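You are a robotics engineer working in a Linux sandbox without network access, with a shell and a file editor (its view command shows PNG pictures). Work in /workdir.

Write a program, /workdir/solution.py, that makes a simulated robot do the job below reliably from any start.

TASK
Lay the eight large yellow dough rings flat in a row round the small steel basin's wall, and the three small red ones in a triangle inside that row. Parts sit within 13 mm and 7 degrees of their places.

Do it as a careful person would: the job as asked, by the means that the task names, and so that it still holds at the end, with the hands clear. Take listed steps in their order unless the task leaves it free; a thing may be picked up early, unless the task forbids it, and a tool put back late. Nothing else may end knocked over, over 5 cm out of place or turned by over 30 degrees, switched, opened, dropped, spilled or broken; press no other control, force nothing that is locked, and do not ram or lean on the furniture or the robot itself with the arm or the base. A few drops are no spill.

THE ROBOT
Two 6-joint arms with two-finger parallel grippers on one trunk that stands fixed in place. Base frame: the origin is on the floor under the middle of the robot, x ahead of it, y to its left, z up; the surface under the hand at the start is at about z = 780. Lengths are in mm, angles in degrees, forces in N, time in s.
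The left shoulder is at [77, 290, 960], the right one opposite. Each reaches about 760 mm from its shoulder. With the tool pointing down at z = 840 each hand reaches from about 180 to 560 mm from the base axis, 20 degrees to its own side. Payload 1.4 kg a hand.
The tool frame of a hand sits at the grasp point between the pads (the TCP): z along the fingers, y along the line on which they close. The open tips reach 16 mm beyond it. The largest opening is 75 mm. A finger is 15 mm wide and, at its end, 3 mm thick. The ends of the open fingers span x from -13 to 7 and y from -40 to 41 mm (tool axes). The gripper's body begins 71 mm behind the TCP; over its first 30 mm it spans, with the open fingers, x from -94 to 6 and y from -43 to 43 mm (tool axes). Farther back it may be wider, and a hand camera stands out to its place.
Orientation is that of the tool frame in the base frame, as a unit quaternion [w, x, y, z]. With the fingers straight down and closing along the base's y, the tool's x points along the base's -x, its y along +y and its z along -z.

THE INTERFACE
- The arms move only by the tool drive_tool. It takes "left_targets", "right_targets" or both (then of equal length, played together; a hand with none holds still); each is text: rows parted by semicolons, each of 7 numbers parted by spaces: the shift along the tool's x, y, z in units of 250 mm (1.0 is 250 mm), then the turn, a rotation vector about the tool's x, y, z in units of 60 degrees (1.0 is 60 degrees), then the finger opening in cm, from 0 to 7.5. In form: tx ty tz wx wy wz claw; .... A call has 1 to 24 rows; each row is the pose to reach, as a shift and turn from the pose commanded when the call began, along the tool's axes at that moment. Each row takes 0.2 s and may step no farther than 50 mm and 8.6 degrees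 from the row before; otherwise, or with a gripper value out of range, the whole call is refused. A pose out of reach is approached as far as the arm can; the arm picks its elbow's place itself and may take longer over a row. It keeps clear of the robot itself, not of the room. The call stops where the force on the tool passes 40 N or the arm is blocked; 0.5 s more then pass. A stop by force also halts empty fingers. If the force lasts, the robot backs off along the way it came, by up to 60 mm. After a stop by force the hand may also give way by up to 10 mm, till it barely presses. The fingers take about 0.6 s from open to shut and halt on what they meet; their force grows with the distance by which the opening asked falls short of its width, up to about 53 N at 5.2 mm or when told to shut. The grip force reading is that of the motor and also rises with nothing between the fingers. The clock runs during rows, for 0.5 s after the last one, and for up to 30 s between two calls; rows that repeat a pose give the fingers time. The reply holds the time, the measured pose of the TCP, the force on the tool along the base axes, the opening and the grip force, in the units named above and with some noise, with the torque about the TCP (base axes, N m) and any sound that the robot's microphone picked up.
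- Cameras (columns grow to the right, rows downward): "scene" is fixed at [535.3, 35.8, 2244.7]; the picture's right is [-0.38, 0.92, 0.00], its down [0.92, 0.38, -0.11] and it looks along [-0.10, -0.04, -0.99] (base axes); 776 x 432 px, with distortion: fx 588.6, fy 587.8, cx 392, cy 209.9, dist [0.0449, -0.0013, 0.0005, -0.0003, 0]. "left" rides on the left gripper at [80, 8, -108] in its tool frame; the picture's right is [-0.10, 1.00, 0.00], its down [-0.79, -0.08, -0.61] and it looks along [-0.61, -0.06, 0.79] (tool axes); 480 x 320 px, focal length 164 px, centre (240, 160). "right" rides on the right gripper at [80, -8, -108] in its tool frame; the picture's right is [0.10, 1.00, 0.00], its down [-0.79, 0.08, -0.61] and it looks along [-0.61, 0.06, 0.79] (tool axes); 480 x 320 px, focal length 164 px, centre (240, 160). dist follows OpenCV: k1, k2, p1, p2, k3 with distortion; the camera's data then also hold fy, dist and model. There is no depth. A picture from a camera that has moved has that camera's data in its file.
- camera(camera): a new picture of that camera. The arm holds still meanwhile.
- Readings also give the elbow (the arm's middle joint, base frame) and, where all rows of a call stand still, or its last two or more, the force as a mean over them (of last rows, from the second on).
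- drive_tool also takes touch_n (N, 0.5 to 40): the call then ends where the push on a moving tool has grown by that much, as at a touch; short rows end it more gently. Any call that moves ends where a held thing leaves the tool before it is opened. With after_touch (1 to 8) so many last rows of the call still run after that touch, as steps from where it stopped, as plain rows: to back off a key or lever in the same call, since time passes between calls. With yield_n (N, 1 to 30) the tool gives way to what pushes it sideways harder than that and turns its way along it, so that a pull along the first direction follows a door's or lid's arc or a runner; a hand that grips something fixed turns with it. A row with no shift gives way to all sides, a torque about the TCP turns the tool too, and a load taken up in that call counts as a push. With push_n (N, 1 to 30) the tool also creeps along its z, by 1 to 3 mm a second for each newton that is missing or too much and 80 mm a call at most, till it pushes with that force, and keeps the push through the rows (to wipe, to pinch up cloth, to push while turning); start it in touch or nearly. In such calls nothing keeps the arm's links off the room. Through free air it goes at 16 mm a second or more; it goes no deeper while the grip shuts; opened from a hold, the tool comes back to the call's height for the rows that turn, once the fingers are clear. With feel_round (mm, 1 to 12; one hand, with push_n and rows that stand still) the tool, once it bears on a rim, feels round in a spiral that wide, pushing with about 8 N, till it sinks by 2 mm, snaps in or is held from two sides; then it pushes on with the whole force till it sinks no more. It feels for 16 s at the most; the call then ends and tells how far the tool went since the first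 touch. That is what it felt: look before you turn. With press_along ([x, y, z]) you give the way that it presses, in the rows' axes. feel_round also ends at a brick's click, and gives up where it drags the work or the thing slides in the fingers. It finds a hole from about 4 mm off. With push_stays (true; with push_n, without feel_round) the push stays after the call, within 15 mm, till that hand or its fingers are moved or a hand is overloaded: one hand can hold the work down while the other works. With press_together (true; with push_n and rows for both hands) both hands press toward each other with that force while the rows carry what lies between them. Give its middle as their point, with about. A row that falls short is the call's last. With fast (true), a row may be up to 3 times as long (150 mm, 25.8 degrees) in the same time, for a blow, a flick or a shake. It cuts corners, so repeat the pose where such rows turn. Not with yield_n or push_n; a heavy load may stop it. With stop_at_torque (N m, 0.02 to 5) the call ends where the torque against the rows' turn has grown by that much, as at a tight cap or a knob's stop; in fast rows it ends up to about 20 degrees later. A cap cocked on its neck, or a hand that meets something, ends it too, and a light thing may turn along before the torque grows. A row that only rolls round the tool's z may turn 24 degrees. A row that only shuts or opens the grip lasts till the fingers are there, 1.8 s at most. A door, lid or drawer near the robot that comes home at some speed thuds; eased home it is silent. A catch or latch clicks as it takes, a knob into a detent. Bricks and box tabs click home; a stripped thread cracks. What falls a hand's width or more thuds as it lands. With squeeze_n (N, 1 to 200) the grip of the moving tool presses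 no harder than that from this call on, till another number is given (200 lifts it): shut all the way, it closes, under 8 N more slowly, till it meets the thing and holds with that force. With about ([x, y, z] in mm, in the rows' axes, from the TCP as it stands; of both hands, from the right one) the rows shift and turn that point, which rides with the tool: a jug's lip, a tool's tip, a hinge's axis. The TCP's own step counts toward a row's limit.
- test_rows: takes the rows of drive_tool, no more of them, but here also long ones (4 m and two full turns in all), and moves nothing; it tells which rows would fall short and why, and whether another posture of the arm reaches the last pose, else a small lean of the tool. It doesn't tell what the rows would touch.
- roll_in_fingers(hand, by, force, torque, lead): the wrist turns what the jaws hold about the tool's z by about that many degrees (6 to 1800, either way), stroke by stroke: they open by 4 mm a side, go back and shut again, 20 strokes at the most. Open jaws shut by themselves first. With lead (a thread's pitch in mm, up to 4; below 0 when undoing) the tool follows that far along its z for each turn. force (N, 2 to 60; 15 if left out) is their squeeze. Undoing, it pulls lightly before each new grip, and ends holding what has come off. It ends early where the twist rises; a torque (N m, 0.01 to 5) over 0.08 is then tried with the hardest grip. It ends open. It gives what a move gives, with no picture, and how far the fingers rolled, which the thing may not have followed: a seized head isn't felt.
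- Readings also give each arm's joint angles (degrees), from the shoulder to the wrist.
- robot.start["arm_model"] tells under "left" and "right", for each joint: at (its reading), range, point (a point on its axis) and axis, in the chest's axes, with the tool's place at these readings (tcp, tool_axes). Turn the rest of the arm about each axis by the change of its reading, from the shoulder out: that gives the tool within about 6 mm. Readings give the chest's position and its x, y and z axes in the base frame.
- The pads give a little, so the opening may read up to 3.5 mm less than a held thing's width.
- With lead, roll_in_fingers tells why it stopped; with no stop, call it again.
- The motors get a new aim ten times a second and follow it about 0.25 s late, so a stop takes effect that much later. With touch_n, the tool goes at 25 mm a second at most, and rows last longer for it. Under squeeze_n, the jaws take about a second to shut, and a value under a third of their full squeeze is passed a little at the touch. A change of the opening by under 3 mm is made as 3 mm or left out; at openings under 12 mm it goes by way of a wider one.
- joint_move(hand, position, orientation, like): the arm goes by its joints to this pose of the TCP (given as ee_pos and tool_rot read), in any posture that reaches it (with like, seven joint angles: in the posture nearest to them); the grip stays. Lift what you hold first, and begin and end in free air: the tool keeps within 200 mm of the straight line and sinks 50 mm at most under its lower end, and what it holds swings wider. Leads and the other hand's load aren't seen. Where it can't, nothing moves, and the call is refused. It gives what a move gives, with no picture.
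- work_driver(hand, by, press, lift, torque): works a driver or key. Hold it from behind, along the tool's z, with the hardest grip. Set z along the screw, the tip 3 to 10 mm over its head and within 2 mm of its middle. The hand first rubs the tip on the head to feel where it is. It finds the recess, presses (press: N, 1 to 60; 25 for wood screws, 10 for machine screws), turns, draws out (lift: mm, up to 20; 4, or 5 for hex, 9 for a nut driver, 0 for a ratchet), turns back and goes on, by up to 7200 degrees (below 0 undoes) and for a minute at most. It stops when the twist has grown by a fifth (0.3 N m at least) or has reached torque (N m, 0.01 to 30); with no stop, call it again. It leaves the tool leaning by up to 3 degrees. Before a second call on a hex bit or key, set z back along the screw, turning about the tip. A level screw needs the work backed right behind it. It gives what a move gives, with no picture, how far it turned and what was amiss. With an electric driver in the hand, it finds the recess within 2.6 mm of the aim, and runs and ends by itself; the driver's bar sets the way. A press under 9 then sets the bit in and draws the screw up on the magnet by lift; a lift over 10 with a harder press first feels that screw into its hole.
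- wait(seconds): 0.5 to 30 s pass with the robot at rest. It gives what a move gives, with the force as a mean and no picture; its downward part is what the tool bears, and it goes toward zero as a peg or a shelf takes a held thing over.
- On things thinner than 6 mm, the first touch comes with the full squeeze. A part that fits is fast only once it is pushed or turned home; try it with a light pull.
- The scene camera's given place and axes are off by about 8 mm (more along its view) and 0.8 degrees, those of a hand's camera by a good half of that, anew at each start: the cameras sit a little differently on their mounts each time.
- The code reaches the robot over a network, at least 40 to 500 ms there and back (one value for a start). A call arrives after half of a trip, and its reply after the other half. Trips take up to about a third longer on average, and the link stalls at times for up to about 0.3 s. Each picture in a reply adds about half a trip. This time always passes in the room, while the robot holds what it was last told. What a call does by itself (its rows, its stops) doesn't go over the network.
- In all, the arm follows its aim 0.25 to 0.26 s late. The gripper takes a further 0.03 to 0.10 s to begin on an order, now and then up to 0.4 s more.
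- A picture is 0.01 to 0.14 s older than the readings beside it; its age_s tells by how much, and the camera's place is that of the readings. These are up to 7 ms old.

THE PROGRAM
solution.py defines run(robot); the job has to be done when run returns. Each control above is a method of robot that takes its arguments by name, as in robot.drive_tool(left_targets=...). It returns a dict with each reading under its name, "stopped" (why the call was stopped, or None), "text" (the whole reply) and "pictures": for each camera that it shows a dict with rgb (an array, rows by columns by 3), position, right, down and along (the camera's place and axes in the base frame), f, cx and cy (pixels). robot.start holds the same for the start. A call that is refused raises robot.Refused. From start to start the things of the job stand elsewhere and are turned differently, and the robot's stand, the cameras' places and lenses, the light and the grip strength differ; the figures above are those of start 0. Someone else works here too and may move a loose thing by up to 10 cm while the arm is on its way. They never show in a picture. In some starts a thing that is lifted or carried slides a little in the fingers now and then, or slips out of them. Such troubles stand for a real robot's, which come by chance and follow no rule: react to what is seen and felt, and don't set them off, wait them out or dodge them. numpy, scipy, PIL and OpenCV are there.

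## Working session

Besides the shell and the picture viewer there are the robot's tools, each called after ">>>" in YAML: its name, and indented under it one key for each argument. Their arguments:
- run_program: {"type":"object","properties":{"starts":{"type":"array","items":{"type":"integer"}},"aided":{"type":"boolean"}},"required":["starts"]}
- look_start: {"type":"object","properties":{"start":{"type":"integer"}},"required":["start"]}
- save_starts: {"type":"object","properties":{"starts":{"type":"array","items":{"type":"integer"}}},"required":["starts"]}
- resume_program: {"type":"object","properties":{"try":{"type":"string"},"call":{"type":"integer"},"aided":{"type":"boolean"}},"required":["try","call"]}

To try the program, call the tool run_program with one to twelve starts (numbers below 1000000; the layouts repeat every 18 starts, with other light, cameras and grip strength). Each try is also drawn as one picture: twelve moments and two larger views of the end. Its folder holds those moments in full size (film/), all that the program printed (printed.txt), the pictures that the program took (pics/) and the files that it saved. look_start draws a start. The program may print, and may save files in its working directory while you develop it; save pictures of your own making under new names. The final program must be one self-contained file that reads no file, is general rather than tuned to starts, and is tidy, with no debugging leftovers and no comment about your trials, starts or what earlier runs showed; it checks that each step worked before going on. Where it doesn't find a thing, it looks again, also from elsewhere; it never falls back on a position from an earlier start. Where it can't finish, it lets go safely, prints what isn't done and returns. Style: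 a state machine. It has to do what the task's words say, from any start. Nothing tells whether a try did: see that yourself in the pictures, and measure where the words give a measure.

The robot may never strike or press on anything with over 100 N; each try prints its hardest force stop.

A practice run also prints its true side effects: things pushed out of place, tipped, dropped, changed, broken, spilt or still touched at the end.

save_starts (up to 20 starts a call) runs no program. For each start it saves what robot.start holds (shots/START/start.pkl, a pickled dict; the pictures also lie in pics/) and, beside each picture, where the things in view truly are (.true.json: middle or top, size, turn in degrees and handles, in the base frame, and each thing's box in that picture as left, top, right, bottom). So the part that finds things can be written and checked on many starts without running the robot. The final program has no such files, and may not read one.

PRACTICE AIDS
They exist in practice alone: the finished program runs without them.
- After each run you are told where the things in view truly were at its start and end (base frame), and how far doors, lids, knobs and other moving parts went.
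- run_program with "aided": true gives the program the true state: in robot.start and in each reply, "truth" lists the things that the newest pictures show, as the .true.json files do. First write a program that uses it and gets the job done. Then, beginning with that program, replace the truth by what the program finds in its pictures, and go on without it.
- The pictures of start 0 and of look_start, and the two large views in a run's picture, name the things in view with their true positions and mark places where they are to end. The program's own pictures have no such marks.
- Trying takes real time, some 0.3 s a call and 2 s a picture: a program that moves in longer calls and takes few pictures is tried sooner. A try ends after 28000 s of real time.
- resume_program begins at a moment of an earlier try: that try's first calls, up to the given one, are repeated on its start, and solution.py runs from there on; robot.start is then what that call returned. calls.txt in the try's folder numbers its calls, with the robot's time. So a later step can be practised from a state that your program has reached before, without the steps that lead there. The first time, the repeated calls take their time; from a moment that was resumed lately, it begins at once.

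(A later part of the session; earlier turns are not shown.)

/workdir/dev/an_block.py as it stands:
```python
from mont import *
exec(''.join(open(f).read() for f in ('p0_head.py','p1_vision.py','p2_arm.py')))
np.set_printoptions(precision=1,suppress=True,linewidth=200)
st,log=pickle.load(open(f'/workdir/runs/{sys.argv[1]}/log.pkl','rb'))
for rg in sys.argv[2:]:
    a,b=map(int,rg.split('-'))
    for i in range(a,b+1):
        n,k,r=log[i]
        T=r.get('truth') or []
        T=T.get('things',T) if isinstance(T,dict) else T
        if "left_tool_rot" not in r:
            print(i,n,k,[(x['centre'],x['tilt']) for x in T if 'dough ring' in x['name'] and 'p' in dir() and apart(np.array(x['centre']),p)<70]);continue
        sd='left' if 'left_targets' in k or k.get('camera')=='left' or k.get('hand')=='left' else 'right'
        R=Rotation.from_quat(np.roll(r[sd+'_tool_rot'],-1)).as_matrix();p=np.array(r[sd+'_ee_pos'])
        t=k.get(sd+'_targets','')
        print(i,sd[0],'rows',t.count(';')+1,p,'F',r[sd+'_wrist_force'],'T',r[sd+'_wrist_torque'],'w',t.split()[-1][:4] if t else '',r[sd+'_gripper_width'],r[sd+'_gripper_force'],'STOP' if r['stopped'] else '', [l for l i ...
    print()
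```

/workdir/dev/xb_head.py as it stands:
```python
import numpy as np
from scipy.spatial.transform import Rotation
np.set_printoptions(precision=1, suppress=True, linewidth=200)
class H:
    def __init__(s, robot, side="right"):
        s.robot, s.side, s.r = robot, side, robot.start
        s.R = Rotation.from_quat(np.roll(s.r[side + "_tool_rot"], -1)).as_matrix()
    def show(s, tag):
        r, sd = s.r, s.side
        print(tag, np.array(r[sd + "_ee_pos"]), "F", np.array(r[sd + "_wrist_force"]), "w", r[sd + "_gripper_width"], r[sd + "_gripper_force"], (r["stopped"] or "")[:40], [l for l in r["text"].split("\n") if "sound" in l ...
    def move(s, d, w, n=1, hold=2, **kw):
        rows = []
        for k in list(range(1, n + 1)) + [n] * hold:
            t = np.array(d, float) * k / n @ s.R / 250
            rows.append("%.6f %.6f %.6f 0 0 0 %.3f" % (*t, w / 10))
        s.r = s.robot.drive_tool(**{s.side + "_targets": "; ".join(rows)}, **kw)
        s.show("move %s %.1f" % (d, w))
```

```bash
cd /workdir/dev; export OMP_NUM_THREADS=1; python an_block.py 018_start11 58-107 | cut -c1-200
```

```text
58 r rows 7 [376.2 136.3 864.9] F [-3.2, -3.1, -0.1] T [-0.08, 0.03, -0.02] w 6.94 69.7 0.1  []
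59 camera {'camera': 'right'} []
60 r rows 6 [361.9 127.9 817. ] F [2.5, 4.9, 0.1] T [-0.08, -0.02, 0.02] w 6.94 69.7 0.1  []
61 camera {'camera': 'right'} []
62 r rows 5 [359.  131.4 818.8] F [-2.4, -4.6, -0.6] T [0.02, -0.06, 0.01] w 6.94 69.7 0.1  []
63 r rows 6 [361.2 134.2 808.9] F [-1.1, -4.1, 1.3] T [-0.06, 0.08, 0.06] w 6.94 69.8 0.2  []
64 r rows 1 [362.2 137.7 809.5] F [-3.0, -5.8, 0.3] T [0.0, 0.04, 0.08] w 5.69 56.8 0.1  []
65 r rows 1 [362.6 138.4 809.6] F [-0.7, -2.4, 1.3] T [0.02, 0.04, 0.0] w 5.36 53.8 1.0  []
66 r rows 1 [363.3 139.3 810.1] F [-1.6, -4.1, 0.5] T [-0.02, 0.01, 0.02] w 5.03 51.1 0.7  []
67 r rows 1 [364.  141.1 810.9] F [0.1, -1.1, 3.2] T [-0.04, 0.03, 0.05] w 4.70 47.0 1.4  []
68 r rows 7 [361.1 138.4 867.4] F [-0.4, -1.2, -1.0] T [0.08, 0.0, 0.0] w 4.70 47.0 1.3  []
69 camera {'camera': 'right'} []
70 r rows 24 [534.4 -21.4 859.9] F [3.7, 2.1, 0.0] T [-0.06, 0.08, 0.02] w 4.70 47.0 1.0  []
71 r rows 9 [559.8 -55.3 856.6] F [5.9, 3.7, 0.2] T [-0.11, 0.02, 0.03] w 4.70 47.0 1.0  []
72 camera {'camera': 'right'} []
73 r rows 18 [424.6 143.3 870.8] F [-2.5, -3.4, -0.8] T [0.0, -0.06, -0.02] w 4.70 47.0 0.9  []
74 camera {'camera': 'right'} []
75 r rows 7 [428.  141.2 833.2] F [-1.8, -0.1, 1.7] T [-0.04, 0.04, -0.06] w 4.70 47.0 1.0  []
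76 camera {'camera': 'right'} []
77 r rows 5 [429.9 139.3 832.9] F [-0.6, -0.1, 0.6] T [-0.04, 0.01, -0.07] w 4.70 47.0 1.3  []
78 r rows 5 [431.3 141.4 817.5] F [-0.1, 0.4, 3.2] T [-0.04, 0.05, -0.04] w 4.70 47.0 1.5  []
79 r rows 2 [432.2 141.9 817.6] F [0.1, 1.8, 5.9] T [0.0, 0.15, -0.02] w 5.74 57.0 0.1  []
80 r rows 7 [430.7 138.2 854.9] F [-1.7, 0.6, -2.1] T [0.04, -0.06, -0.06] w 5.74 57.1 0.1  []
81 r rows 21 [ 229.8  -98.8 1007.8] F [2.1, 3.4, 1.4] T [0.01, -0.09, -0.04] w 5.74 57.1 0.0  []
82 r rows 1 [ 126.3 -559.9 1007.9] F [1.0, -0.6, 0.8] T [0.04, 0.08, 0.05] w  57.1 0.0  []
83 camera {'camera': 'scene'} []
84 r rows 1 [ 126.2 -559.8 1007.8] F [-0.6, -0.8, 1.2] T [-0.03, 0.05, 0.03] w 6.94 69.1 0.0  []
85 r rows 24 [ 280.9 -165.1 1006.7] F [1.2, 0.3, -1.5] T [-0.01, -0.06, -0.03] w 6.94 69.1 0.0  []
86 r rows 24 [421.9 139.8 864.7] F [-3.8, -5.7, 0.1] T [-0.04, -0.03, -0.07] w 6.94 69.1 0.1  []
87 camera {'camera': 'right'} []
88 r rows 8 [432.2 143.1 824. ] F [-0.2, 1.1, 1.7] T [-0.03, 0.05, -0.06] w 6.94 69.1 0.1  []
89 camera {'camera': 'right'} []
90 r rows 6 [437.2 156.2 818.6] F [-4.5, -6.4, 0.9] T [-0.03, -0.02, 0.02] w 6.94 69.1 0.1  []
91 r rows 2 [437.2 156.3 818.6] F [-4.9, -6.1, 1.4] T [0.0, 0.01, 0.02] w 6.94 69.1 0.0  []
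92 r rows 7 [434.6 155.9 860. ] F [-3.8, -5.0, -0.5] T [0.01, -0.08, 0.03] w 6.94 69.1 0.0  []
93 r rows 21 [ 224.8  -96.5 1006. ] F [2.0, 2.4, 1.5] T [0.06, 0.02, 0.03] w 6.94 69.1 0.0  []
94 r rows 1 [ 125.8 -558.4 1006.3] F [1.0, -2.1, 0.2] T [-0.06, 0.07, 0.04] w  69.1 0.0  []
95 camera {'camera': 'scene'} []
96 r rows 1 [ 125.6 -558.3 1006.2] F [-0.3, -1.3, -0.4] T [-0.03, 0.03, 0.03] w 6.94 69.1 0.2  []
97 r rows 24 [ 301.9 -211.5 1005.2] F [2.3, 1.2, -0.4] T [-0.01, -0.07, -0.02] w 6.94 69.1 0.2  []
98 r rows 24 [424.4 144.3 868.5] F [-3.7, -6.0, -1.0] T [-0.02, 0.06, 0.05] w 6.94 69.1 0.1  []
99 r rows 2 [424.5 144.6 868.7] F [-4.3, -5.8, -0.8] T [-0.02, 0.08, 0.08] w 6.94 69.1 0.1  []
100 camera {'camera': 'right'} []
101 r rows 7 [430.1 141.7 825.6] F [0.7, 0.5, 1.5] T [0.0, 0.06, -0.02] w 6.94 69.1 0.1  []
102 camera {'camera': 'right'} []
103 r rows 6 [438.4 150.8 818.2] F [-3.4, -4.7, 2.3] T [-0.05, 0.09, 0.07] w 6.94 69.1 0.0  []
104 r rows 2 [438.6 151.  818.2] F [-4.5, -4.5, 1.0] T [-0.01, 0.06, 0.06] w 6.94 69.1 0.1  []
105 r rows 6 [439.7 150.9 866.9] F [-1.7, -0.4, -1.1] T [0.01, -0.02, 0.04] w 6.94 69.1 0.0  []
106 r rows 20 [ 228.3  -99.3 1007.6] F [0.8, 1.5, 2.2] T [-0.01, -0.08, -0.03] w 6.94 69.1 0.1  []
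107 r rows 1 [ 125.4 -558.8 1007.8] F [1.4, -2.4, 2.1] T [-0.01, 0.04, 0.07] w  69.1 0.0  []
```

```bash
cd /workdir/dev; export OMP_NUM_THREADS=1; python an_block.py 018_start7 80-90 98-113 120-140 147-166 174-194| cut -c1-200
```

```text
80 r rows 24 [467.1   5.1 861.9] F [-4.8, -4.4, -1.4] T [0.06, 0.12, 0.01] w 4.70 45.4 3.2  []
81 r rows 17 [537.6 -95.  859.3] F [5.9, 3.7, 1.4] T [-0.01, 0.03, 0.03] w 4.70 45.4 3.2  []
82 camera {'camera': 'right'} []
83 r rows 7 [545.6 -96.4 819.3] F [0.1, 0.1, 1.3] T [0.03, 0.06, 0.01] w 4.70 45.4 2.7  []
84 camera {'camera': 'right'} []
85 r rows 6 [544.4 -98.2 816.6] F [7.0, 3.4, -0.7] T [0.04, 0.04, -0.02] w 4.70 45.4 3.2  []
86 r rows 6 [543.9 -99.5 818.5] F [-1.2, -0.2, -1.7] T [0.08, -0.03, 0.02] w 4.70 45.4 3.3  []
87 r rows 5 [ 539.8 -100.9  804. ] F [0.0, 0.2, 2.5] T [-0.01, 0.05, -0.03] w 4.70 45.4 3.0  []
88 r rows 2 [ 542.  -102.1  804.3] F [-0.2, -0.5, 6.3] T [0.16, 0.11, 0.02] w 5.74 57.4 0.1  []
89 r rows 7 [ 539.2 -103.7  858.6] F [-0.5, -0.5, -2.0] T [0.03, -0.05, -0.03] w 5.74 57.4 0.1  []
90 camera {'camera': 'right'} []

98 camera {'camera': 'right'} []
99 r rows 8 [256.6 231.8 822.8] F [0.5, 1.0, 1.1] T [-0.04, 0.09, 0.02] w 6.94 69.4 0.2  []
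100 camera {'camera': 'right'} []
101 r rows 6 [261.3 233.1 816.4] F [0.3, -0.7, 0.4] T [-0.02, 0.08, -0.04] w 6.94 69.4 0.1  []
102 r rows 1 [262.4 231.7 813.7] F [-1.5, -4.2, 2.5] T [-0.01, 0.0, -0.02] w 5.69 57.4 0.2  []
103 r rows 1 [262.9 232.8 813.9] F [-0.6, -0.5, 2.4] T [-0.01, 0.04, -0.01] w 5.36 53.3 0.0  []
104 r rows 1 [263.4 233.5 814.4] F [-1.3, -0.7, 1.9] T [-0.03, 0.0, -0.05] w 5.03 49.2 1.6  []
105 r rows 1 [264.6 235.9 815.2] F [-0.8, -1.0, 1.6] T [0.06, 0.04, -0.06] w 4.70 47.0 0.8  []
106 r rows 9 [265.7 234.9 876.6] F [-3.1, -6.7, -0.3] T [0.05, 0.05, 0.0] w 4.70 47.0 1.0  []
107 camera {'camera': 'right'} []
108 r rows 24 [443.6 -17.5 861.2] F [4.4, 3.8, -0.3] T [0.0, -0.04, -0.05] w 4.70 47.0 0.5  []
109 r rows 17 [ 524.2 -148.   861.1] F [6.0, 3.8, -0.2] T [-0.04, 0.01, -0.08] w 4.70 47.0 0.5  []
110 camera {'camera': 'right'} []
111 camera {'camera': 'right'} []
112 r rows 2 [ 524.2 -148.2  861.1] F [5.7, 3.1, 0.9] T [-0.06, -0.03, -0.01] w 5.74 57.1 0.1  []
113 r rows 5 [ 524.2 -148.6  865.6] F [-1.0, 0.7, -1.7] T [-0.01, -0.05, -0.07] w 5.74 57.1 0.1  []

120 camera {'camera': 'left'} []
121 l rows 6 [444.1  67.9 821.2] F [0.4, 0.6, 0.9] T [-0.05, 0.03, -0.03] w 6.94 68.9 0.1  []
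122 camera {'camera': 'left'} []
123 l rows 6 [445.1  72.9 820.9] F [3.9, -2.9, -0.4] T [-0.01, 0.03, 0.02] w 6.94 68.9 0.0  []
124 l rows 5 [444.5  73.2 804.3] F [-1.0, 0.7, -0.1] T [-0.01, 0.06, 0.0] w 6.94 68.9 0.0  []
125 l rows 1 [444.3  73.5 803.8] F [-1.6, 0.8, 1.0] T [-0.05, 0.04, -0.04] w 5.69 56.9 0.1  []
126 l rows 1 [444.3  73.5 803.6] F [-1.3, 0.8, 1.5] T [-0.02, 0.04, -0.04] w 5.36 54.0 0.0  []
127 l rows 1 [444.3  73.6 803.5] F [-1.9, 0.8, 1.3] T [-0.06, 0.01, -0.02] w 5.03 50.2 1.0  []
128 l rows 1 [444.4  73.7 803.4] F [-2.2, 1.0, 1.3] T [0.0, 0.02, -0.02] w 4.70 45.6 3.3  []
129 l rows 7 [441.2  77.3 869.5] F [0.1, -0.4, -2.5] T [-0.04, -0.05, -0.06] w 4.70 45.6 3.2  []
130 camera {'camera': 'left'} []
131 l rows 12 [508.3 -71.6 880.2] F [-0.7, 0.6, 0.0] T [0.0, 0.07, -0.06] w 4.70 45.6 3.5  []
132 camera {'camera': 'left'} []
133 l rows 7 [508.2 -71.8 833.7] F [0.1, 0.1, 1.2] T [0.03, 0.03, 0.0] w 4.70 45.6 3.1  []
134 camera {'camera': 'left'} []
135 l rows 6 [504.5 -68.3 823.4] F [5.5, -3.9, -0.6] T [0.08, 0.03, -0.01] w 4.70 45.6 2.6  []
136 l rows 6 [504.2 -68.4 823.5] F [1.9, -1.0, -1.7] T [0.05, 0.02, -0.01] w 4.70 45.6 3.2  []
137 l rows 6 [507.3 -72.8 820.5] F [4.8, -5.5, -0.4] T [0.08, 0.03, 0.0] w 4.70 45.6 2.8  []
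138 l rows 2 [507.2 -73.1 820.6] F [2.8, -1.8, -0.5] T [0.07, 0.01, 0.0] w 5.74 57.6 0.1  []
139 l rows 7 [503.2 -69.5 872.1] F [0.1, 0.8, -1.0] T [0.0, -0.02, 0.01] w 5.74 57.6 0.0  []
140 camera {'camera': 'left'} []

147 camera {'camera': 'left'} []
148 l rows 8 [442.5 366.  826.7] F [0.0, 1.0, 1.9] T [-0.04, 0.05, -0.04] w 6.94 69.6 0.1  []
149 camera {'camera': 'left'} []
150 l rows 5 [441.1 365.4 812.6] F [-1.0, 0.5, 6.7] T [-0.07, 0.08, -0.06] w 6.94 69.6 0.1  []
151 l rows 1 [441.2 365.6 812.7] F [0.1, 0.0, 6.1] T [-0.12, 0.11, -0.06] w 5.69 56.6 1.1  []
152 l rows 1 [441.2 365.6 812.8] F [-0.3, -0.3, 5.8] T [-0.14, 0.08, -0.02] w 5.36 53.8 1.0  []
153 l rows 1 [441.7 365.8 812.7] F [-0.6, -0.2, 3.9] T [-0.07, 0.07, -0.03] w 5.03 51.1 13.3  []
154 l rows 1 [440.9 366.7 814. ] F [-0.7, 0.1, 4.2] T [-0.04, -0.04, -0.04] w 4.70 45.6 4.5 STOP []
155 l rows 7 [435.6 367.1 867.2] F [-0.3, 0.2, -2.3] T [0.0, -0.03, 0.03] w 4.70 45.6 4.2  []
156 camera {'camera': 'left'} []
157 l rows 24 [402.4 226.3 863.4] F [3.7, -0.9, 0.0] T [0.09, 0.02, -0.02] w 4.70 45.6 3.8  []
158 l rows 24 [311.7 103.8 863.9] F [3.8, -1.4, -0.4] T [0.03, 0.05, -0.02] w 4.70 45.6 4.0  []
159 camera {'camera': 'left'} []
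160 l rows 7 [310.6 103.6 822.6] F [0.5, 1.0, 1.7] T [-0.01, 0.04, -0.02] w 4.70 45.6 4.0  []
161 camera {'camera': 'left'} []
162 l rows 6 [313.2 106.8 827.8] F [0.0, -0.7, -1.8] T [-0.05, -0.02, 0.05] w 4.70 45.6 3.8  []
163 l rows 6 [315.2 106.5 811.9] F [-0.4, -0.3, 8.9] T [0.11, 0.19, -0.02] w 4.70 45.6 4.1  []
164 l rows 2 [319.5 104.6 812.9] F [0.8, -0.2, 7.9] T [0.08, 0.24, -0.04] w 5.74 57.6 0.0  []
165 l rows 6 [317.  107.  862.4] F [-0.7, 0.8, -1.3] T [-0.05, -0.03, -0.02] w 5.74 57.6 0.0  []
166 l rows 24 [ 285.8  165.  1005.4] F [0.4, -0.9, -2.5] T [-0.03, -0.09, 0.03] w 5.74 57.6 0.0  []

174 camera {'camera': 'right'} []
175 r rows 6 [313.7 129.4 831.4] F [0.9, 0.5, 1.5] T [-0.02, 0.03, 0.01] w 6.94 69.1 0.0  []
176 camera {'camera': 'right'} []
177 r rows 6 [312.  130.3 829.4] F [-0.9, -1.1, 0.8] T [0.01, 0.06, 0.05] w 6.94 69.1 0.2  []
178 r rows 5 [310.1 131.  812.8] F [0.9, -0.9, 4.7] T [0.12, -0.04, 0.01] w 6.94 68.9 0.1  []
179 r rows 1 [311.1 132.8 812.7] F [0.7, -0.5, 4.4] T [0.07, 0.01, 0.02] w 5.69 56.9 0.0  []
180 r rows 1 [311.3 133.1 812.6] F [1.5, -0.8, 5.4] T [-0.08, 0.17, 0.04] w 5.36 53.8 0.0  []
181 r rows 1 [311.6 132.7 813.9] F [-0.8, 0.0, 0.6] T [0.03, -0.04, 0.01] w 5.03 50.2 2.3 STOP []
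182 r rows 1 [311.7 132.8 814. ] F [0.6, 0.1, -0.3] T [-0.01, 0.02, -0.01] w 4.70 45.6 3.3  []
183 r rows 6 [311.2 130.8 862.7] F [-0.4, -0.4, -1.9] T [0.05, 0.0, 0.03] w 4.70 45.6 3.1  []
184 camera {'camera': 'right'} []
185 r rows 24 [ 462.1 -115.7  858.9] F [5.9, 3.1, -0.2] T [-0.02, 0.01, 0.0] w 4.70 45.6 3.0  []
186 r rows 10 [ 471.8 -173.9  860.4] F [5.2, 1.9, -0.1] T [-0.05, 0.05, -0.02] w 4.70 45.6 3.1  []
187 camera {'camera': 'right'} []
188 r rows 7 [ 470.  -174.5  816.5] F [0.7, 0.9, 0.5] T [-0.04, 0.05, 0.02] w 4.70 45.6 3.2  []
189 camera {'camera': 'right'} []
190 r rows 5 [ 468.6 -174.8  815.2] F [4.1, 2.4, -0.4] T [-0.05, 0.04, -0.05] w 4.70 45.6 3.6  []
191 r rows 5 [ 467.2 -175.4  799.9] F [-0.2, 0.8, 5.7] T [-0.11, -0.03, 0.01] w 4.70 45.6 3.1  []
192 r rows 2 [ 466.6 -175.4  800. ] F [-1.2, 1.5, 7.0] T [-0.08, -0.13, 0.02] w 5.74 57.4 0.1  []
193 r rows 7 [ 465.3 -176.4  857.5] F [-0.2, 0.8, -2.0] T [-0.01, -0.04, -0.02] w 5.74 57.6 0.0  []
194 camera {'camera': 'right'} []
```

```bash
cd /workdir; echo "def run(robot): pass" > solution.py
```

```text
(no output)
```

>>> resume_program:
  try: "018_start11"
  call: 78

```text
start 11: the program ran to its end; ended at 167 s after 0 calls; force stops 0; side effects: rg yellow broken; rg yellow is still touched; rg yellow does not stay where it was left; picture: runs/025_start11/film.png
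truly, at the start (base frame, mm): small steel basin middle [492.0, -59.0, 799.0], turned -88.0 degrees; large yellow dough ring middle [454.0, 446.0, 797.0], turned -15.0 degrees; large yellow dough ring middle [426.0, 320.0, 797.0], turned -136.0 degrees; large yellow dough ring middle [429.0, 235.0, 797.0], turned -163.0 degrees; large yellow dough ring middle [374.0, 121.0, 793.0], turned 122.0 degrees; large yellow dough ring middle [547.0, 407.0, 797.0], turned 75.0 degrees; large yellow dough ring middle [516.0, 318.0, 797.0], turned -165.0 degrees; large yellow dough ring middle [516.0, 231.0, 797.0], turned -13.0 degrees; large yellow dough ring middle [514.0, 148.0, 797.0], turned -74.0 degrees; small red dough ring middle [476.0, -235.0, 797.0], turned -65.0 degrees; small red dough ring middle [416.0, -285.0, 797.0], turned -172.0 degrees; small red dough ring middle [509.0, -420.0, 792.0], turned 177.0 degrees; narrow pastry board middle [444.0, -324.0, 786.0], turned -85.0 degrees; bottle cap middle [510.0, 692.0, 1028.0], turned -90.0 degrees; green water bottle middle [510.0, 692.0, 907.0], turned -90.0 degrees; wide pastry board middle [470.0, 275.0, 786.0], turned -90.0 degrees
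truly, at the end (base frame, mm): small steel basin middle [552.0, -67.0, 799.0], turned -88.0 degrees; large yellow dough ring middle [454.0, 446.0, 797.0], turned -15.0 degrees; large yellow dough ring middle [426.0, 319.0, 797.0], turned -136.0 degrees; large yellow dough ring middle [429.0, 235.0, 797.0], turned -163.0 degrees; large yellow dough ring middle [433.0, 131.0, 814.0], turned 22.0 degrees; large yellow dough ring middle [547.0, 407.0, 797.0], turned 75.0 degrees; large yellow dough ring middle [516.0, 317.0, 797.0], turned -165.0 degrees; large yellow dough ring middle [516.0, 231.0, 797.0], turned -12.0 degrees; large yellow dough ring middle [514.0, 148.0, 797.0], turned -74.0 degrees; small red dough ring middle [476.0, -235.0, 797.0], turned -65.0 degrees; small red dough ring middle [416.0, -285.0, 797.0], turned -172.0 degrees; small red dough ring middle [509.0, -420.0, 792.0], turned 177.0 degrees; wide pastry board middle [470.0, 275.0, 786.0], turned -90.0 degrees; bottle cap middle [510.0, 692.0, 1028.0], turned -90.0 degrees; striped board middle [772.0, 359.0, 788.0], turned -73.0 degrees; green water bottle middle [510.0, 692.0, 907.0], turned -90.0 degrees
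truly, parts that move: hanging ring turns from -1 (shut) to 100 (open) degrees: -0.4 at the start, -0.4 to -0.4 on the way, -0.4 at the end
```

>>> resume_program:
  try: "018_start11"
  call: 66

```text
start 11: the program ran to its end; ended at 143 s after 0 calls; force stops 0; side effects: rg board is still touched; rg yellow is still touched; picture: runs/026_start11/film.png
truly, at the start (base frame, mm): small steel basin middle [492.0, -59.0, 799.0], turned -88.0 degrees; large yellow dough ring middle [454.0, 446.0, 797.0], turned -15.0 degrees; large yellow dough ring middle [426.0, 320.0, 797.0], turned -136.0 degrees; large yellow dough ring middle [429.0, 235.0, 797.0], turned -163.0 degrees; large yellow dough ring middle [374.0, 121.0, 793.0], turned 122.0 degrees; large yellow dough ring middle [547.0, 407.0, 797.0], turned 75.0 degrees; large yellow dough ring middle [516.0, 318.0, 797.0], turned -165.0 degrees; large yellow dough ring middle [516.0, 231.0, 797.0], turned -13.0 degrees; large yellow dough ring middle [514.0, 148.0, 797.0], turned -74.0 degrees; small red dough ring middle [476.0, -235.0, 797.0], turned -65.0 degrees; small red dough ring middle [416.0, -285.0, 797.0], turned -172.0 degrees; small red dough ring middle [509.0, -420.0, 792.0], turned 177.0 degrees; narrow pastry board middle [444.0, -324.0, 786.0], turned -85.0 degrees; bottle cap middle [510.0, 692.0, 1028.0], turned -90.0 degrees; green water bottle middle [510.0, 692.0, 907.0], turned -90.0 degrees; wide pastry board middle [470.0, 275.0, 786.0], turned -90.0 degrees
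truly, at the end (base frame, mm): small steel basin middle [492.0, -59.0, 799.0], turned -88.0 degrees; large yellow dough ring middle [454.0, 446.0, 797.0], turned -15.0 degrees; large yellow dough ring middle [426.0, 319.0, 797.0], turned -136.0 degrees; large yellow dough ring middle [429.0, 235.0, 797.0], turned -163.0 degrees; large yellow dough ring middle [374.0, 125.0, 793.0], turned 121.0 degrees; large yellow dough ring middle [547.0, 407.0, 797.0], turned 75.0 degrees; large yellow dough ring middle [516.0, 317.0, 797.0], turned -165.0 degrees; large yellow dough ring middle [516.0, 231.0, 797.0], turned -12.0 degrees; large yellow dough ring middle [514.0, 148.0, 797.0], turned -74.0 degrees; small red dough ring middle [476.0, -235.0, 797.0], turned -65.0 degrees; small red dough ring middle [416.0, -285.0, 797.0], turned -172.0 degrees; small red dough ring middle [509.0, -420.0, 792.0], turned 177.0 degrees; wide pastry board middle [470.0, 275.0, 786.0], turned -90.0 degrees; bottle cap middle [510.0, 692.0, 1028.0], turned -90.0 degrees; green water bottle middle [510.0, 692.0, 907.0], turned -90.0 degrees
truly, parts that move: hanging ring turns from -1 (shut) to 100 (open) degrees: -0.4 at the start, -0.4 to -0.4 on the way, -0.4 at the end
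```

```bash
cd /workdir; cat dev/xb_head.py > solution.py; cat >> solution.py <<'EOF'
def run(robot):
    h = H(robot); h.show("start")
    h.move((0, 0, 0), 50.3, hold=0)
    h.move((0, 0, 0), 47, hold=0)
EOF
```

```text
(no output)
```

>>> resume_program:
  try: "018_start11"
  call: 66

```text
start 11: the program ran to its end; ended at 146 s after 2 calls; force stops 0; side effects: rg yellow broken; rg yellow is still touched; picture: runs/027_start11/film.png
truly, at the start (base frame, mm): small steel basin middle [492.0, -59.0, 799.0], turned -88.0 degrees; large yellow dough ring middle [454.0, 446.0, 797.0], turned -15.0 degrees; large yellow dough ring middle [426.0, 320.0, 797.0], turned -136.0 degrees; large yellow dough ring middle [429.0, 235.0, 797.0], turned -163.0 degrees; large yellow dough ring middle [374.0, 121.0, 793.0], turned 122.0 degrees; large yellow dough ring middle [547.0, 407.0, 797.0], turned 75.0 degrees; large yellow dough ring middle [516.0, 318.0, 797.0], turned -165.0 degrees; large yellow dough ring middle [516.0, 231.0, 797.0], turned -13.0 degrees; large yellow dough ring middle [514.0, 148.0, 797.0], turned -74.0 degrees; small red dough ring middle [476.0, -235.0, 797.0], turned -65.0 degrees; small red dough ring middle [416.0, -285.0, 797.0], turned -172.0 degrees; small red dough ring middle [509.0, -420.0, 792.0], turned 177.0 degrees; narrow pastry board middle [444.0, -324.0, 786.0], turned -85.0 degrees; bottle cap middle [510.0, 692.0, 1028.0], turned -90.0 degrees; green water bottle middle [510.0, 692.0, 907.0], turned -90.0 degrees; wide pastry board middle [470.0, 275.0, 786.0], turned -90.0 degrees
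truly, at the end (base frame, mm): small steel basin middle [492.0, -59.0, 799.0], turned -88.0 degrees; large yellow dough ring middle [454.0, 446.0, 797.0], turned -15.0 degrees; large yellow dough ring middle [426.0, 319.0, 797.0], turned -136.0 degrees; large yellow dough ring middle [429.0, 235.0, 797.0], turned -163.0 degrees; large yellow dough ring middle [375.0, 128.0, 793.0], turned 121.0 degrees; large yellow dough ring middle [547.0, 407.0, 797.0], turned 75.0 degrees; large yellow dough ring middle [516.0, 317.0, 797.0], turned -165.0 degrees; large yellow dough ring middle [516.0, 231.0, 797.0], turned -12.0 degrees; large yellow dough ring middle [514.0, 148.0, 797.0], turned -74.0 degrees; small red dough ring middle [476.0, -235.0, 797.0], turned -65.0 degrees; small red dough ring middle [416.0, -285.0, 797.0], turned -172.0 degrees; small red dough ring middle [509.0, -420.0, 792.0], turned 177.0 degrees; wide pastry board middle [470.0, 275.0, 786.0], turned -90.0 degrees; bottle cap middle [510.0, 692.0, 1028.0], turned -90.0 degrees; green water bottle middle [510.0, 692.0, 907.0], turned -90.0 degrees
start [362.5 138.5 809.9] F [-1.  -2.5  0.3] w 53.8 1.0  []
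move (0, 0, 0) 50.3 [363.2 139.1 810.2] F [-2.6 -5.2  0.6] w 51.1 0.1  []
move (0, 0, 0) 47.0 [364.  141.2 810.7] F [-0.5 -2.3  1.7] w 47.0 1.5  []
```

```bash
cd /workdir; cat dev/xb_head.py > solution.py; cat >> solution.py <<'EOF'
def run(robot):
    h = H(robot); h.show("start")
    h.move((0, 0, 0), 50.3, hold=0)
    for c in ("right",): robot.camera(camera=c)
EOF
```

```text
(no output)
```

>>> resume_program:
  try: "018_start11"
  call: 66

```text
start 11: the program ran to its end; ended at 145 s after 2 calls; force stops 0; side effects: rg yellow is still touched; picture: runs/028_start11/film.png
truly, at the start (base frame, mm): small steel basin middle [492.0, -59.0, 799.0], turned -88.0 degrees; large yellow dough ring middle [454.0, 446.0, 797.0], turned -15.0 degrees; large yellow dough ring middle [426.0, 320.0, 797.0], turned -136.0 degrees; large yellow dough ring middle [429.0, 235.0, 797.0], turned -163.0 degrees; large yellow dough ring middle [374.0, 121.0, 793.0], turned 122.0 degrees; large yellow dough ring middle [547.0, 407.0, 797.0], turned 75.0 degrees; large yellow dough ring middle [516.0, 318.0, 797.0], turned -165.0 degrees; large yellow dough ring middle [516.0, 231.0, 797.0], turned -13.0 degrees; large yellow dough ring middle [514.0, 148.0, 797.0], turned -74.0 degrees; small red dough ring middle [476.0, -235.0, 797.0], turned -65.0 degrees; small red dough ring middle [416.0, -285.0, 797.0], turned -172.0 degrees; small red dough ring middle [509.0, -420.0, 792.0], turned 177.0 degrees; narrow pastry board middle [444.0, -324.0, 786.0], turned -85.0 degrees; bottle cap middle [510.0, 692.0, 1028.0], turned -90.0 degrees; green water bottle middle [510.0, 692.0, 907.0], turned -90.0 degrees; wide pastry board middle [470.0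, 275.0, 786.0], turned -90.0 degrees
truly, at the end (base frame, mm): small steel basin middle [492.0, -59.0, 799.0], turned -88.0 degrees; large yellow dough ring middle [454.0, 446.0, 797.0], turned -15.0 degrees; large yellow dough ring middle [426.0, 319.0, 797.0], turned -136.0 degrees; large yellow dough ring middle [429.0, 235.0, 797.0], turned -163.0 degrees; large yellow dough ring middle [374.0, 126.0, 793.0], turned 121.0 degrees; large yellow dough ring middle [547.0, 407.0, 797.0], turned 75.0 degrees; large yellow dough ring middle [516.0, 317.0, 797.0], turned -165.0 degrees; large yellow dough ring middle [516.0, 231.0, 797.0], turned -12.0 degrees; large yellow dough ring middle [514.0, 148.0, 797.0], turned -74.0 degrees; small red dough ring middle [476.0, -235.0, 797.0], turned -65.0 degrees; small red dough ring middle [416.0, -285.0, 797.0], turned -172.0 degrees; small red dough ring middle [509.0, -420.0, 792.0], turned 177.0 degrees; wide pastry board middle [470.0, 275.0, 786.0], turned -90.0 degrees; bottle cap middle [510.0, 692.0, 1028.0], turned -90.0 degrees; green water bottle middle [510.0, 692.0, 907.0], turned -90.0 degrees
start [362.5 138.5 809.9] F [-1.  -2.5  0.3] w 53.8 1.0  []
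move (0, 0, 0) 50.3 [363.2 139.1 810.2] F [-2.6 -5.2  0.6] w 51.1 0.1  []
```

```bash
cd /workdir; grep -n "squeeze_n" -r dev/*.py dev/old | cut -c1-220; for d in runs/01[2-7]*; do echo "== $d"; head -c 1800 $d/printed.txt; done
```

```text
dev/exp3.py:36:            r=a.send([a.cmd],0,squeeze_n=sq);P('grip',r['clock'],a.width,r[a.side+'_gripper_force'])
dev/exp4.py:29:                e=a.move(tcp(ring,h),R,grip=op,hold=3,learn=h>0,squeeze_n=200)
dev/exp4.py:34:            if mode=='A': k=dict(squeeze_n=3);G(0,**k);pic(a,mode+'1');W()
dev/exp4.py:35:            if mode=='B': G(0,squeeze_n=2);W();pic(a,mode+'1');G(a.width-0.5);W()
dev/exp4.py:36:            if mode=='C': G(0,8,squeeze_n=1);pic(a,mode+'1');W()
dev/exp4.py:37:            if mode=='D': G(0,squeeze_n=3);pic(a,mode+'1');W()
dev/exp4.py:38:            if mode=='E': G(0,squeeze_n=1.5);pic(a,mode+'1');W()
dev/exp4.py:40:            if mode=='G': G(9,squeeze_n=2);pic(a,mode+'1');W()
dev/exp5.py:24:                e=a.move(tcp(ring,h),R,grip=25,hold=3,learn=h>0,squeeze_n=200)
dev/exp5.py:32:            t0=a.r['clock'];a.send([a.cmd],g0,squeeze_n=sq);st(t0);p0=a.p.copy()
== runs/012_start5
start 24.1
19.1 | 11.6 10.5/9.3(1.2) 11.3/0.1(2.0) 11.3/0.1(1.2) 11.2/0.0(1.2) 12.1/0.0(1.1)
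19.1, 11.6  12.0/0.1(1.6) 11.6/0.0(1.5) 11.4/0.0(1.5) 11.2/0.1(1.7) 12.0/0.0(1.8)
24 | 11.6   11.8/0.0(1.2) 11.8/0.1(1.3) 11.8/0.0(1.2) 11.8/0.2(1.2) 11.8/0.0(1.3)
24 | move | 11.6 11.7/0.0(1.3) 11.4/0.2(1.2) 11.3/0.0(1.3) 11.2/0.1(1.3) 12.0/0.1(1.2)
24 | move | 13.5 | 19.1, 11.6 11.7/0.0(2.4) 11.4/0.0(2.7) 12.1/0.0(2.4) 12.0/0.2(2.5) 11.6/0.0(2.5)
air
19.1 | 11.6 11.6/0.1(1.2) 11.6/0.1(1.0) 11.6/0.1(1.3)
19.1, 11.6  11.6/0.0(1.7) 12.0/0.1(1.4) 12.0/0.0(1.6)
24 | 11.6   12.0/0.0(1.3) 12.0/0.1(1.3) 12.0/0.1(1.3)
24 | move | 11.6 12.0/0.0(1.3) 12.0/0.0(1.2) 12.0/0.0(1.2)
24 | move | 13.5 | 19.1, 11.6 12.0/0.0(1.7) 12.0/0.0(1.2) 11.6/0.0(1.4)
== runs/013_start5
17.0:17.0/0.1(1.3) 15.6:15.9/0.1(1.6) 15.2:15.0/0.1(1.5) 14.8:14.8/0.1(1.6) 14.4:14.6/0.0(1.6) 14.0:14.6/0.1(1.5) 13.6:13.4/0.7(1.5) 13.2:13.4/1.1(1.7) 12.8:13.3/0.6(1.3) 12.4:12.3/1.1(1.6) 12.0:12.3/0.8(1.7) 11.6:10.5/8.7(2.0) 11.2:11.4/2.6(1.7) 10.8:8.1/18.3(2.5)! 10.4:10.9/0.0(1.5) 10.0:10.1/1.1(1.6)
== runs/014_start5
11.6:12.0/2.1(1.3) 12.4:12.7/0.6(1.7) 12.0:12.0/1.4(1.8) 11.8:12.1/0.7(1.8) 11.6:10.1/8.0(1.7) 11.5:10.7/12.8(1.3) 11.4:11.8/1.4(1.2) 11.3:14.6/0.8(1.7) 11.2:10.7/13.5(1.3) 11.1:10.9/17.3(1.9) 11.0:11.1/0.1(2.1)! 10.9:11.1/0.0(1.7) 10.8:11.1/0.0(1.8) 10.7:11.1/0.1(1.7) 10.6:10.1/0.0(1.8) 10.5:10.9/0.0(1.7) 10.4:10.9/0.0(1.7) 10.3:9.9/0.7(1.3) 10.2:9.9/0.1(1.7) 10.1:9.9/1.2(1.8) 10.0:9.8/0.7(1.7) 9.8:9.9/0.5(1.3) 9.6:10.1/0.1(1.2) 9.4:9.4/4.8(1.2) 9.2:9.4/1.0(1.8) 9.0:9.2/2.3(1.7)
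== runs/015_start5
[ 0.3 -1.1  1.2] 68.0:67.6/0.1(1.4) [-0.1 -0.8  1. ] [ 2.  -2.5 -0.8]
54.0:53.6/0.1(1.2) [54.0:53.6/0.1(1.1)] 53.0:53.4/0.2(1.2) [53.0:53.4/0.0(1.1)] 52.0:53.0/0.0(1.4) [52.0:52.3/0.7(1.6)] 51.0:51.4/0.6(1.2) [51.0:51.2/1.0(1.1)] 50.0:50.3/1.4(1.2) [50.0:50.3/0.7(1.1)] 50.3:50.4/0.8(1.5)! [50.3:50.4/0.7(1.1)] 49.7:49.5/1.0(1.4)! [49.7:49.7/1.5(1.1)] 49.4:49.1/0.1(1.6)! [49.4:49.3/0.9(1.0)] 49.0:46.3/3.2(1.4)! [49.0:49.1/0.1(1.5)] 48.7:48.5/0.9(1.5)! [48.7:48.5/1.3(1.0)] 48.4:42.0/6.7(1.3)! [48.4:48.4/0.9(1.0)] 48.0:47.1/1.7(1.4)! [48.0:46.9/1.6(1.0)] 47.7:45.1/4.0(1.4)! [47.7:47.7/1.4(1.5)] 47.4:44.9/3.5(1.4)! [47.4:47.3/1.4(1.6)] 47.0:45.9/2.6(1.4)! [47.0:45.8/1.9(1.0)] 48.0:48.0/0.9(1.5)! [48.0:48.0/0.7(1.0)] 48.0:48.2/0.7(1.2) [48.0:48.2/0.9(1.0)] 48.0:45.2/3.7(1.4)! [48.0:47.8/0.7(1.6)] 49.0:49.1/1.5(1.3) [49.0:49.1/0.4(1.0)] 49.0:46.8/5.5(1.3)! [49.0:48.8/1.0(1.0)] 49.0:48.9/0.5(1.4)! [49.0:48.9/0.8(1.1)]
49.0:48.9/0.7(1.9)
49.0:48.9/1.1(2.0) 60.0:59.9/0.0(1.2) 60.0:59.9/0.2(1.4)
== runs/016_start5
[ 0.3 -1.1  1.2] 68.0:67.6/0.1(1.4) [-0.1 -0.8  1. ] [ 2.  -2.5 -0.8]
P2 50.0:49.5/1.3(2.4)! | 49.8:49.5/0.8(1.6)! | 49.5:49.1/1.6(1.9)! | 49.2:48.5/1.2(1.8)! | 50.0:49.3/1.1(2.1)! | 49.8:49.1/1.3(1.7)! | 49.5:49.4/1.4(1.6)!
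P3 50.0:49.7/5.6(1.6) | 49.8:50.2/10.9(1.6) | 49.5:49.5/1.1(2.3)! | 49.2:49.7/1.1(2.3)! | 50.0:50.2/3.1(1.9)! | 49.8:49.5/0.9(1.8)! | 49.5:49.7/1.3(1.6)
P4 50.0:49.9/1.3(1.5) | 49.8:49.1/0.8(1.9)! | 49.5:49.4/0.9(2.1)! | 49.2:49.7/1.2(1.7) | 50.0:49.3/1.9(1.6) | 49.8:49.3/1.2(2.2)! | 49.5:49.7/1.6(1.6)
P5 56.5:56.6/0.0(1.1) 53.2:53.6/0.1(1.5) 50.0:49.1/1.7(1.3)! | 56.2:56.0/0.1(1.2) 53.0:53.0/0.1(1.6) 49.8:48.4/1.8(1.2)! | 56.0:56.2/0.1(1.2) 52.7:53.2/0.0(1.1) 49.5:49.5/1.4(1.0) | 55.8:55.4/0.1(1.2) 52.5:52.4/0.1(1.1) 49.2:49.7/1.2(1.5) | 56.5:56.6/0.1(1.0) 53.2:53.6/0.1(1.5) 50.0:49.7/1.2(1.3)! | 56.2:56.7/0.1(1.2) 53.0:52.6/0.0(1.5) 49.8:49.9/1.3(1.5) | 56.0:55.9/0.1(1.2) 52.7:52.9/0.0(1.1) 49.5:48.1/2.0(1.3)!
P6 50.0:50.2/0.7(1.9) | 49.8:49.4/1.0(1.4)! | 49.5:49.7/0.9(1.6)! | 49.2:46.5/3.1(1.3)! | 50.0:49.8/1.2(1.3)! | 49.8:50.1/1.3(1.8) | 49.5:48.8/1.2(1.4)!
P7 50.0:49.3/1.4(1.7)! | 49.8:49.5/0.6(2.0)! | 49.5:49.7/1.9(1.6) | 49.2:50.1/1.6(1.4) | 50.0:50.2/2.0(1.4) | 49.8:48.1/2.0(1.8)! | 49.5:49.3/1.1(2.0)!
== runs/017_start5
can read workdir: True /workdir/runs/017_start5
mount [array([0.4, 1.4, 0.1])]
5 -x rim in tool [-80.6   0.1 -22.4] tip depth 29.7 tip radius 84.2 lean 6.0 pushed -0.6 w 12.0
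5 +x rim in tool [-98.9  -1.2   7.5] tip depth 9.0 tip radius 98.9 lean 0.3 pushed 21.4 w 12.0
5 +y rim in tool [-56.9 -54.6 -17.9] tip depth 29.5 tip radius 80.6 lean 2.2 pushed 32.0 w 11.6
5 -y rim in tool [-56.7   0.2 -18.2] tip depth 29.8 tip radius 59.2 lean 3.5 pushed 96.8 w 11.4
12 -x rim in tool [-56.3  -2.2 -19.4] tip depth 30.4 tip radius 59.1 lean 4.9 pushed 0.6 w 12.0
12 +x rim in tool [-101.5   -2.7    2.9] tip depth 18.8 tip radius 100.6 lean 3.2 pushed 12.2 w 12.0
12 +y rim in tool [-70.6 -49.7 -21.8] tip depth 30.2 tip radius 89.3 lean 1.1 pushed 52.8 w 11.6
20 -x rim in tool [-71.6 -41.5 -26.5] tip depth 28.8 tip radius 88.5 lean 6.5 pushed 2.4 w 11.2
20 +x rim in tool [-101.6   -4.7   -1.8] tip depth 21.9 tip radius 101.0 lean 2.3 pushed 7.3 w 12.0
20 +y rim in tool [-85.2 -33.9 -21.9] tip depth 29.9 tip radius 94.6 lean 5.3 pushed 46.9 w 11.2
28 -x rim in tool [-85.  -24.4 -26.6] tip depth 28.7 tip radius 93.8 lean 6.9 pushed 1.1 w 11.2
28 +x rim in tool [-87.7  -2.  -14. ] tip depth 30.9 tip radius 87.4 lean 0.7 pushed 25.4 w 12.0
28 +y rim in tool [-79.6 -16.9 -22.3] tip depth 28.5 tip radius 85.3 lean 8.2 pushed 45.9 w 11.1
28 -y rim in tool [-79.7   6.6 -21.1] tip depth 28.4 tip radius 83.4 lean 9.4 pushed 68.7 w 11.1
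```

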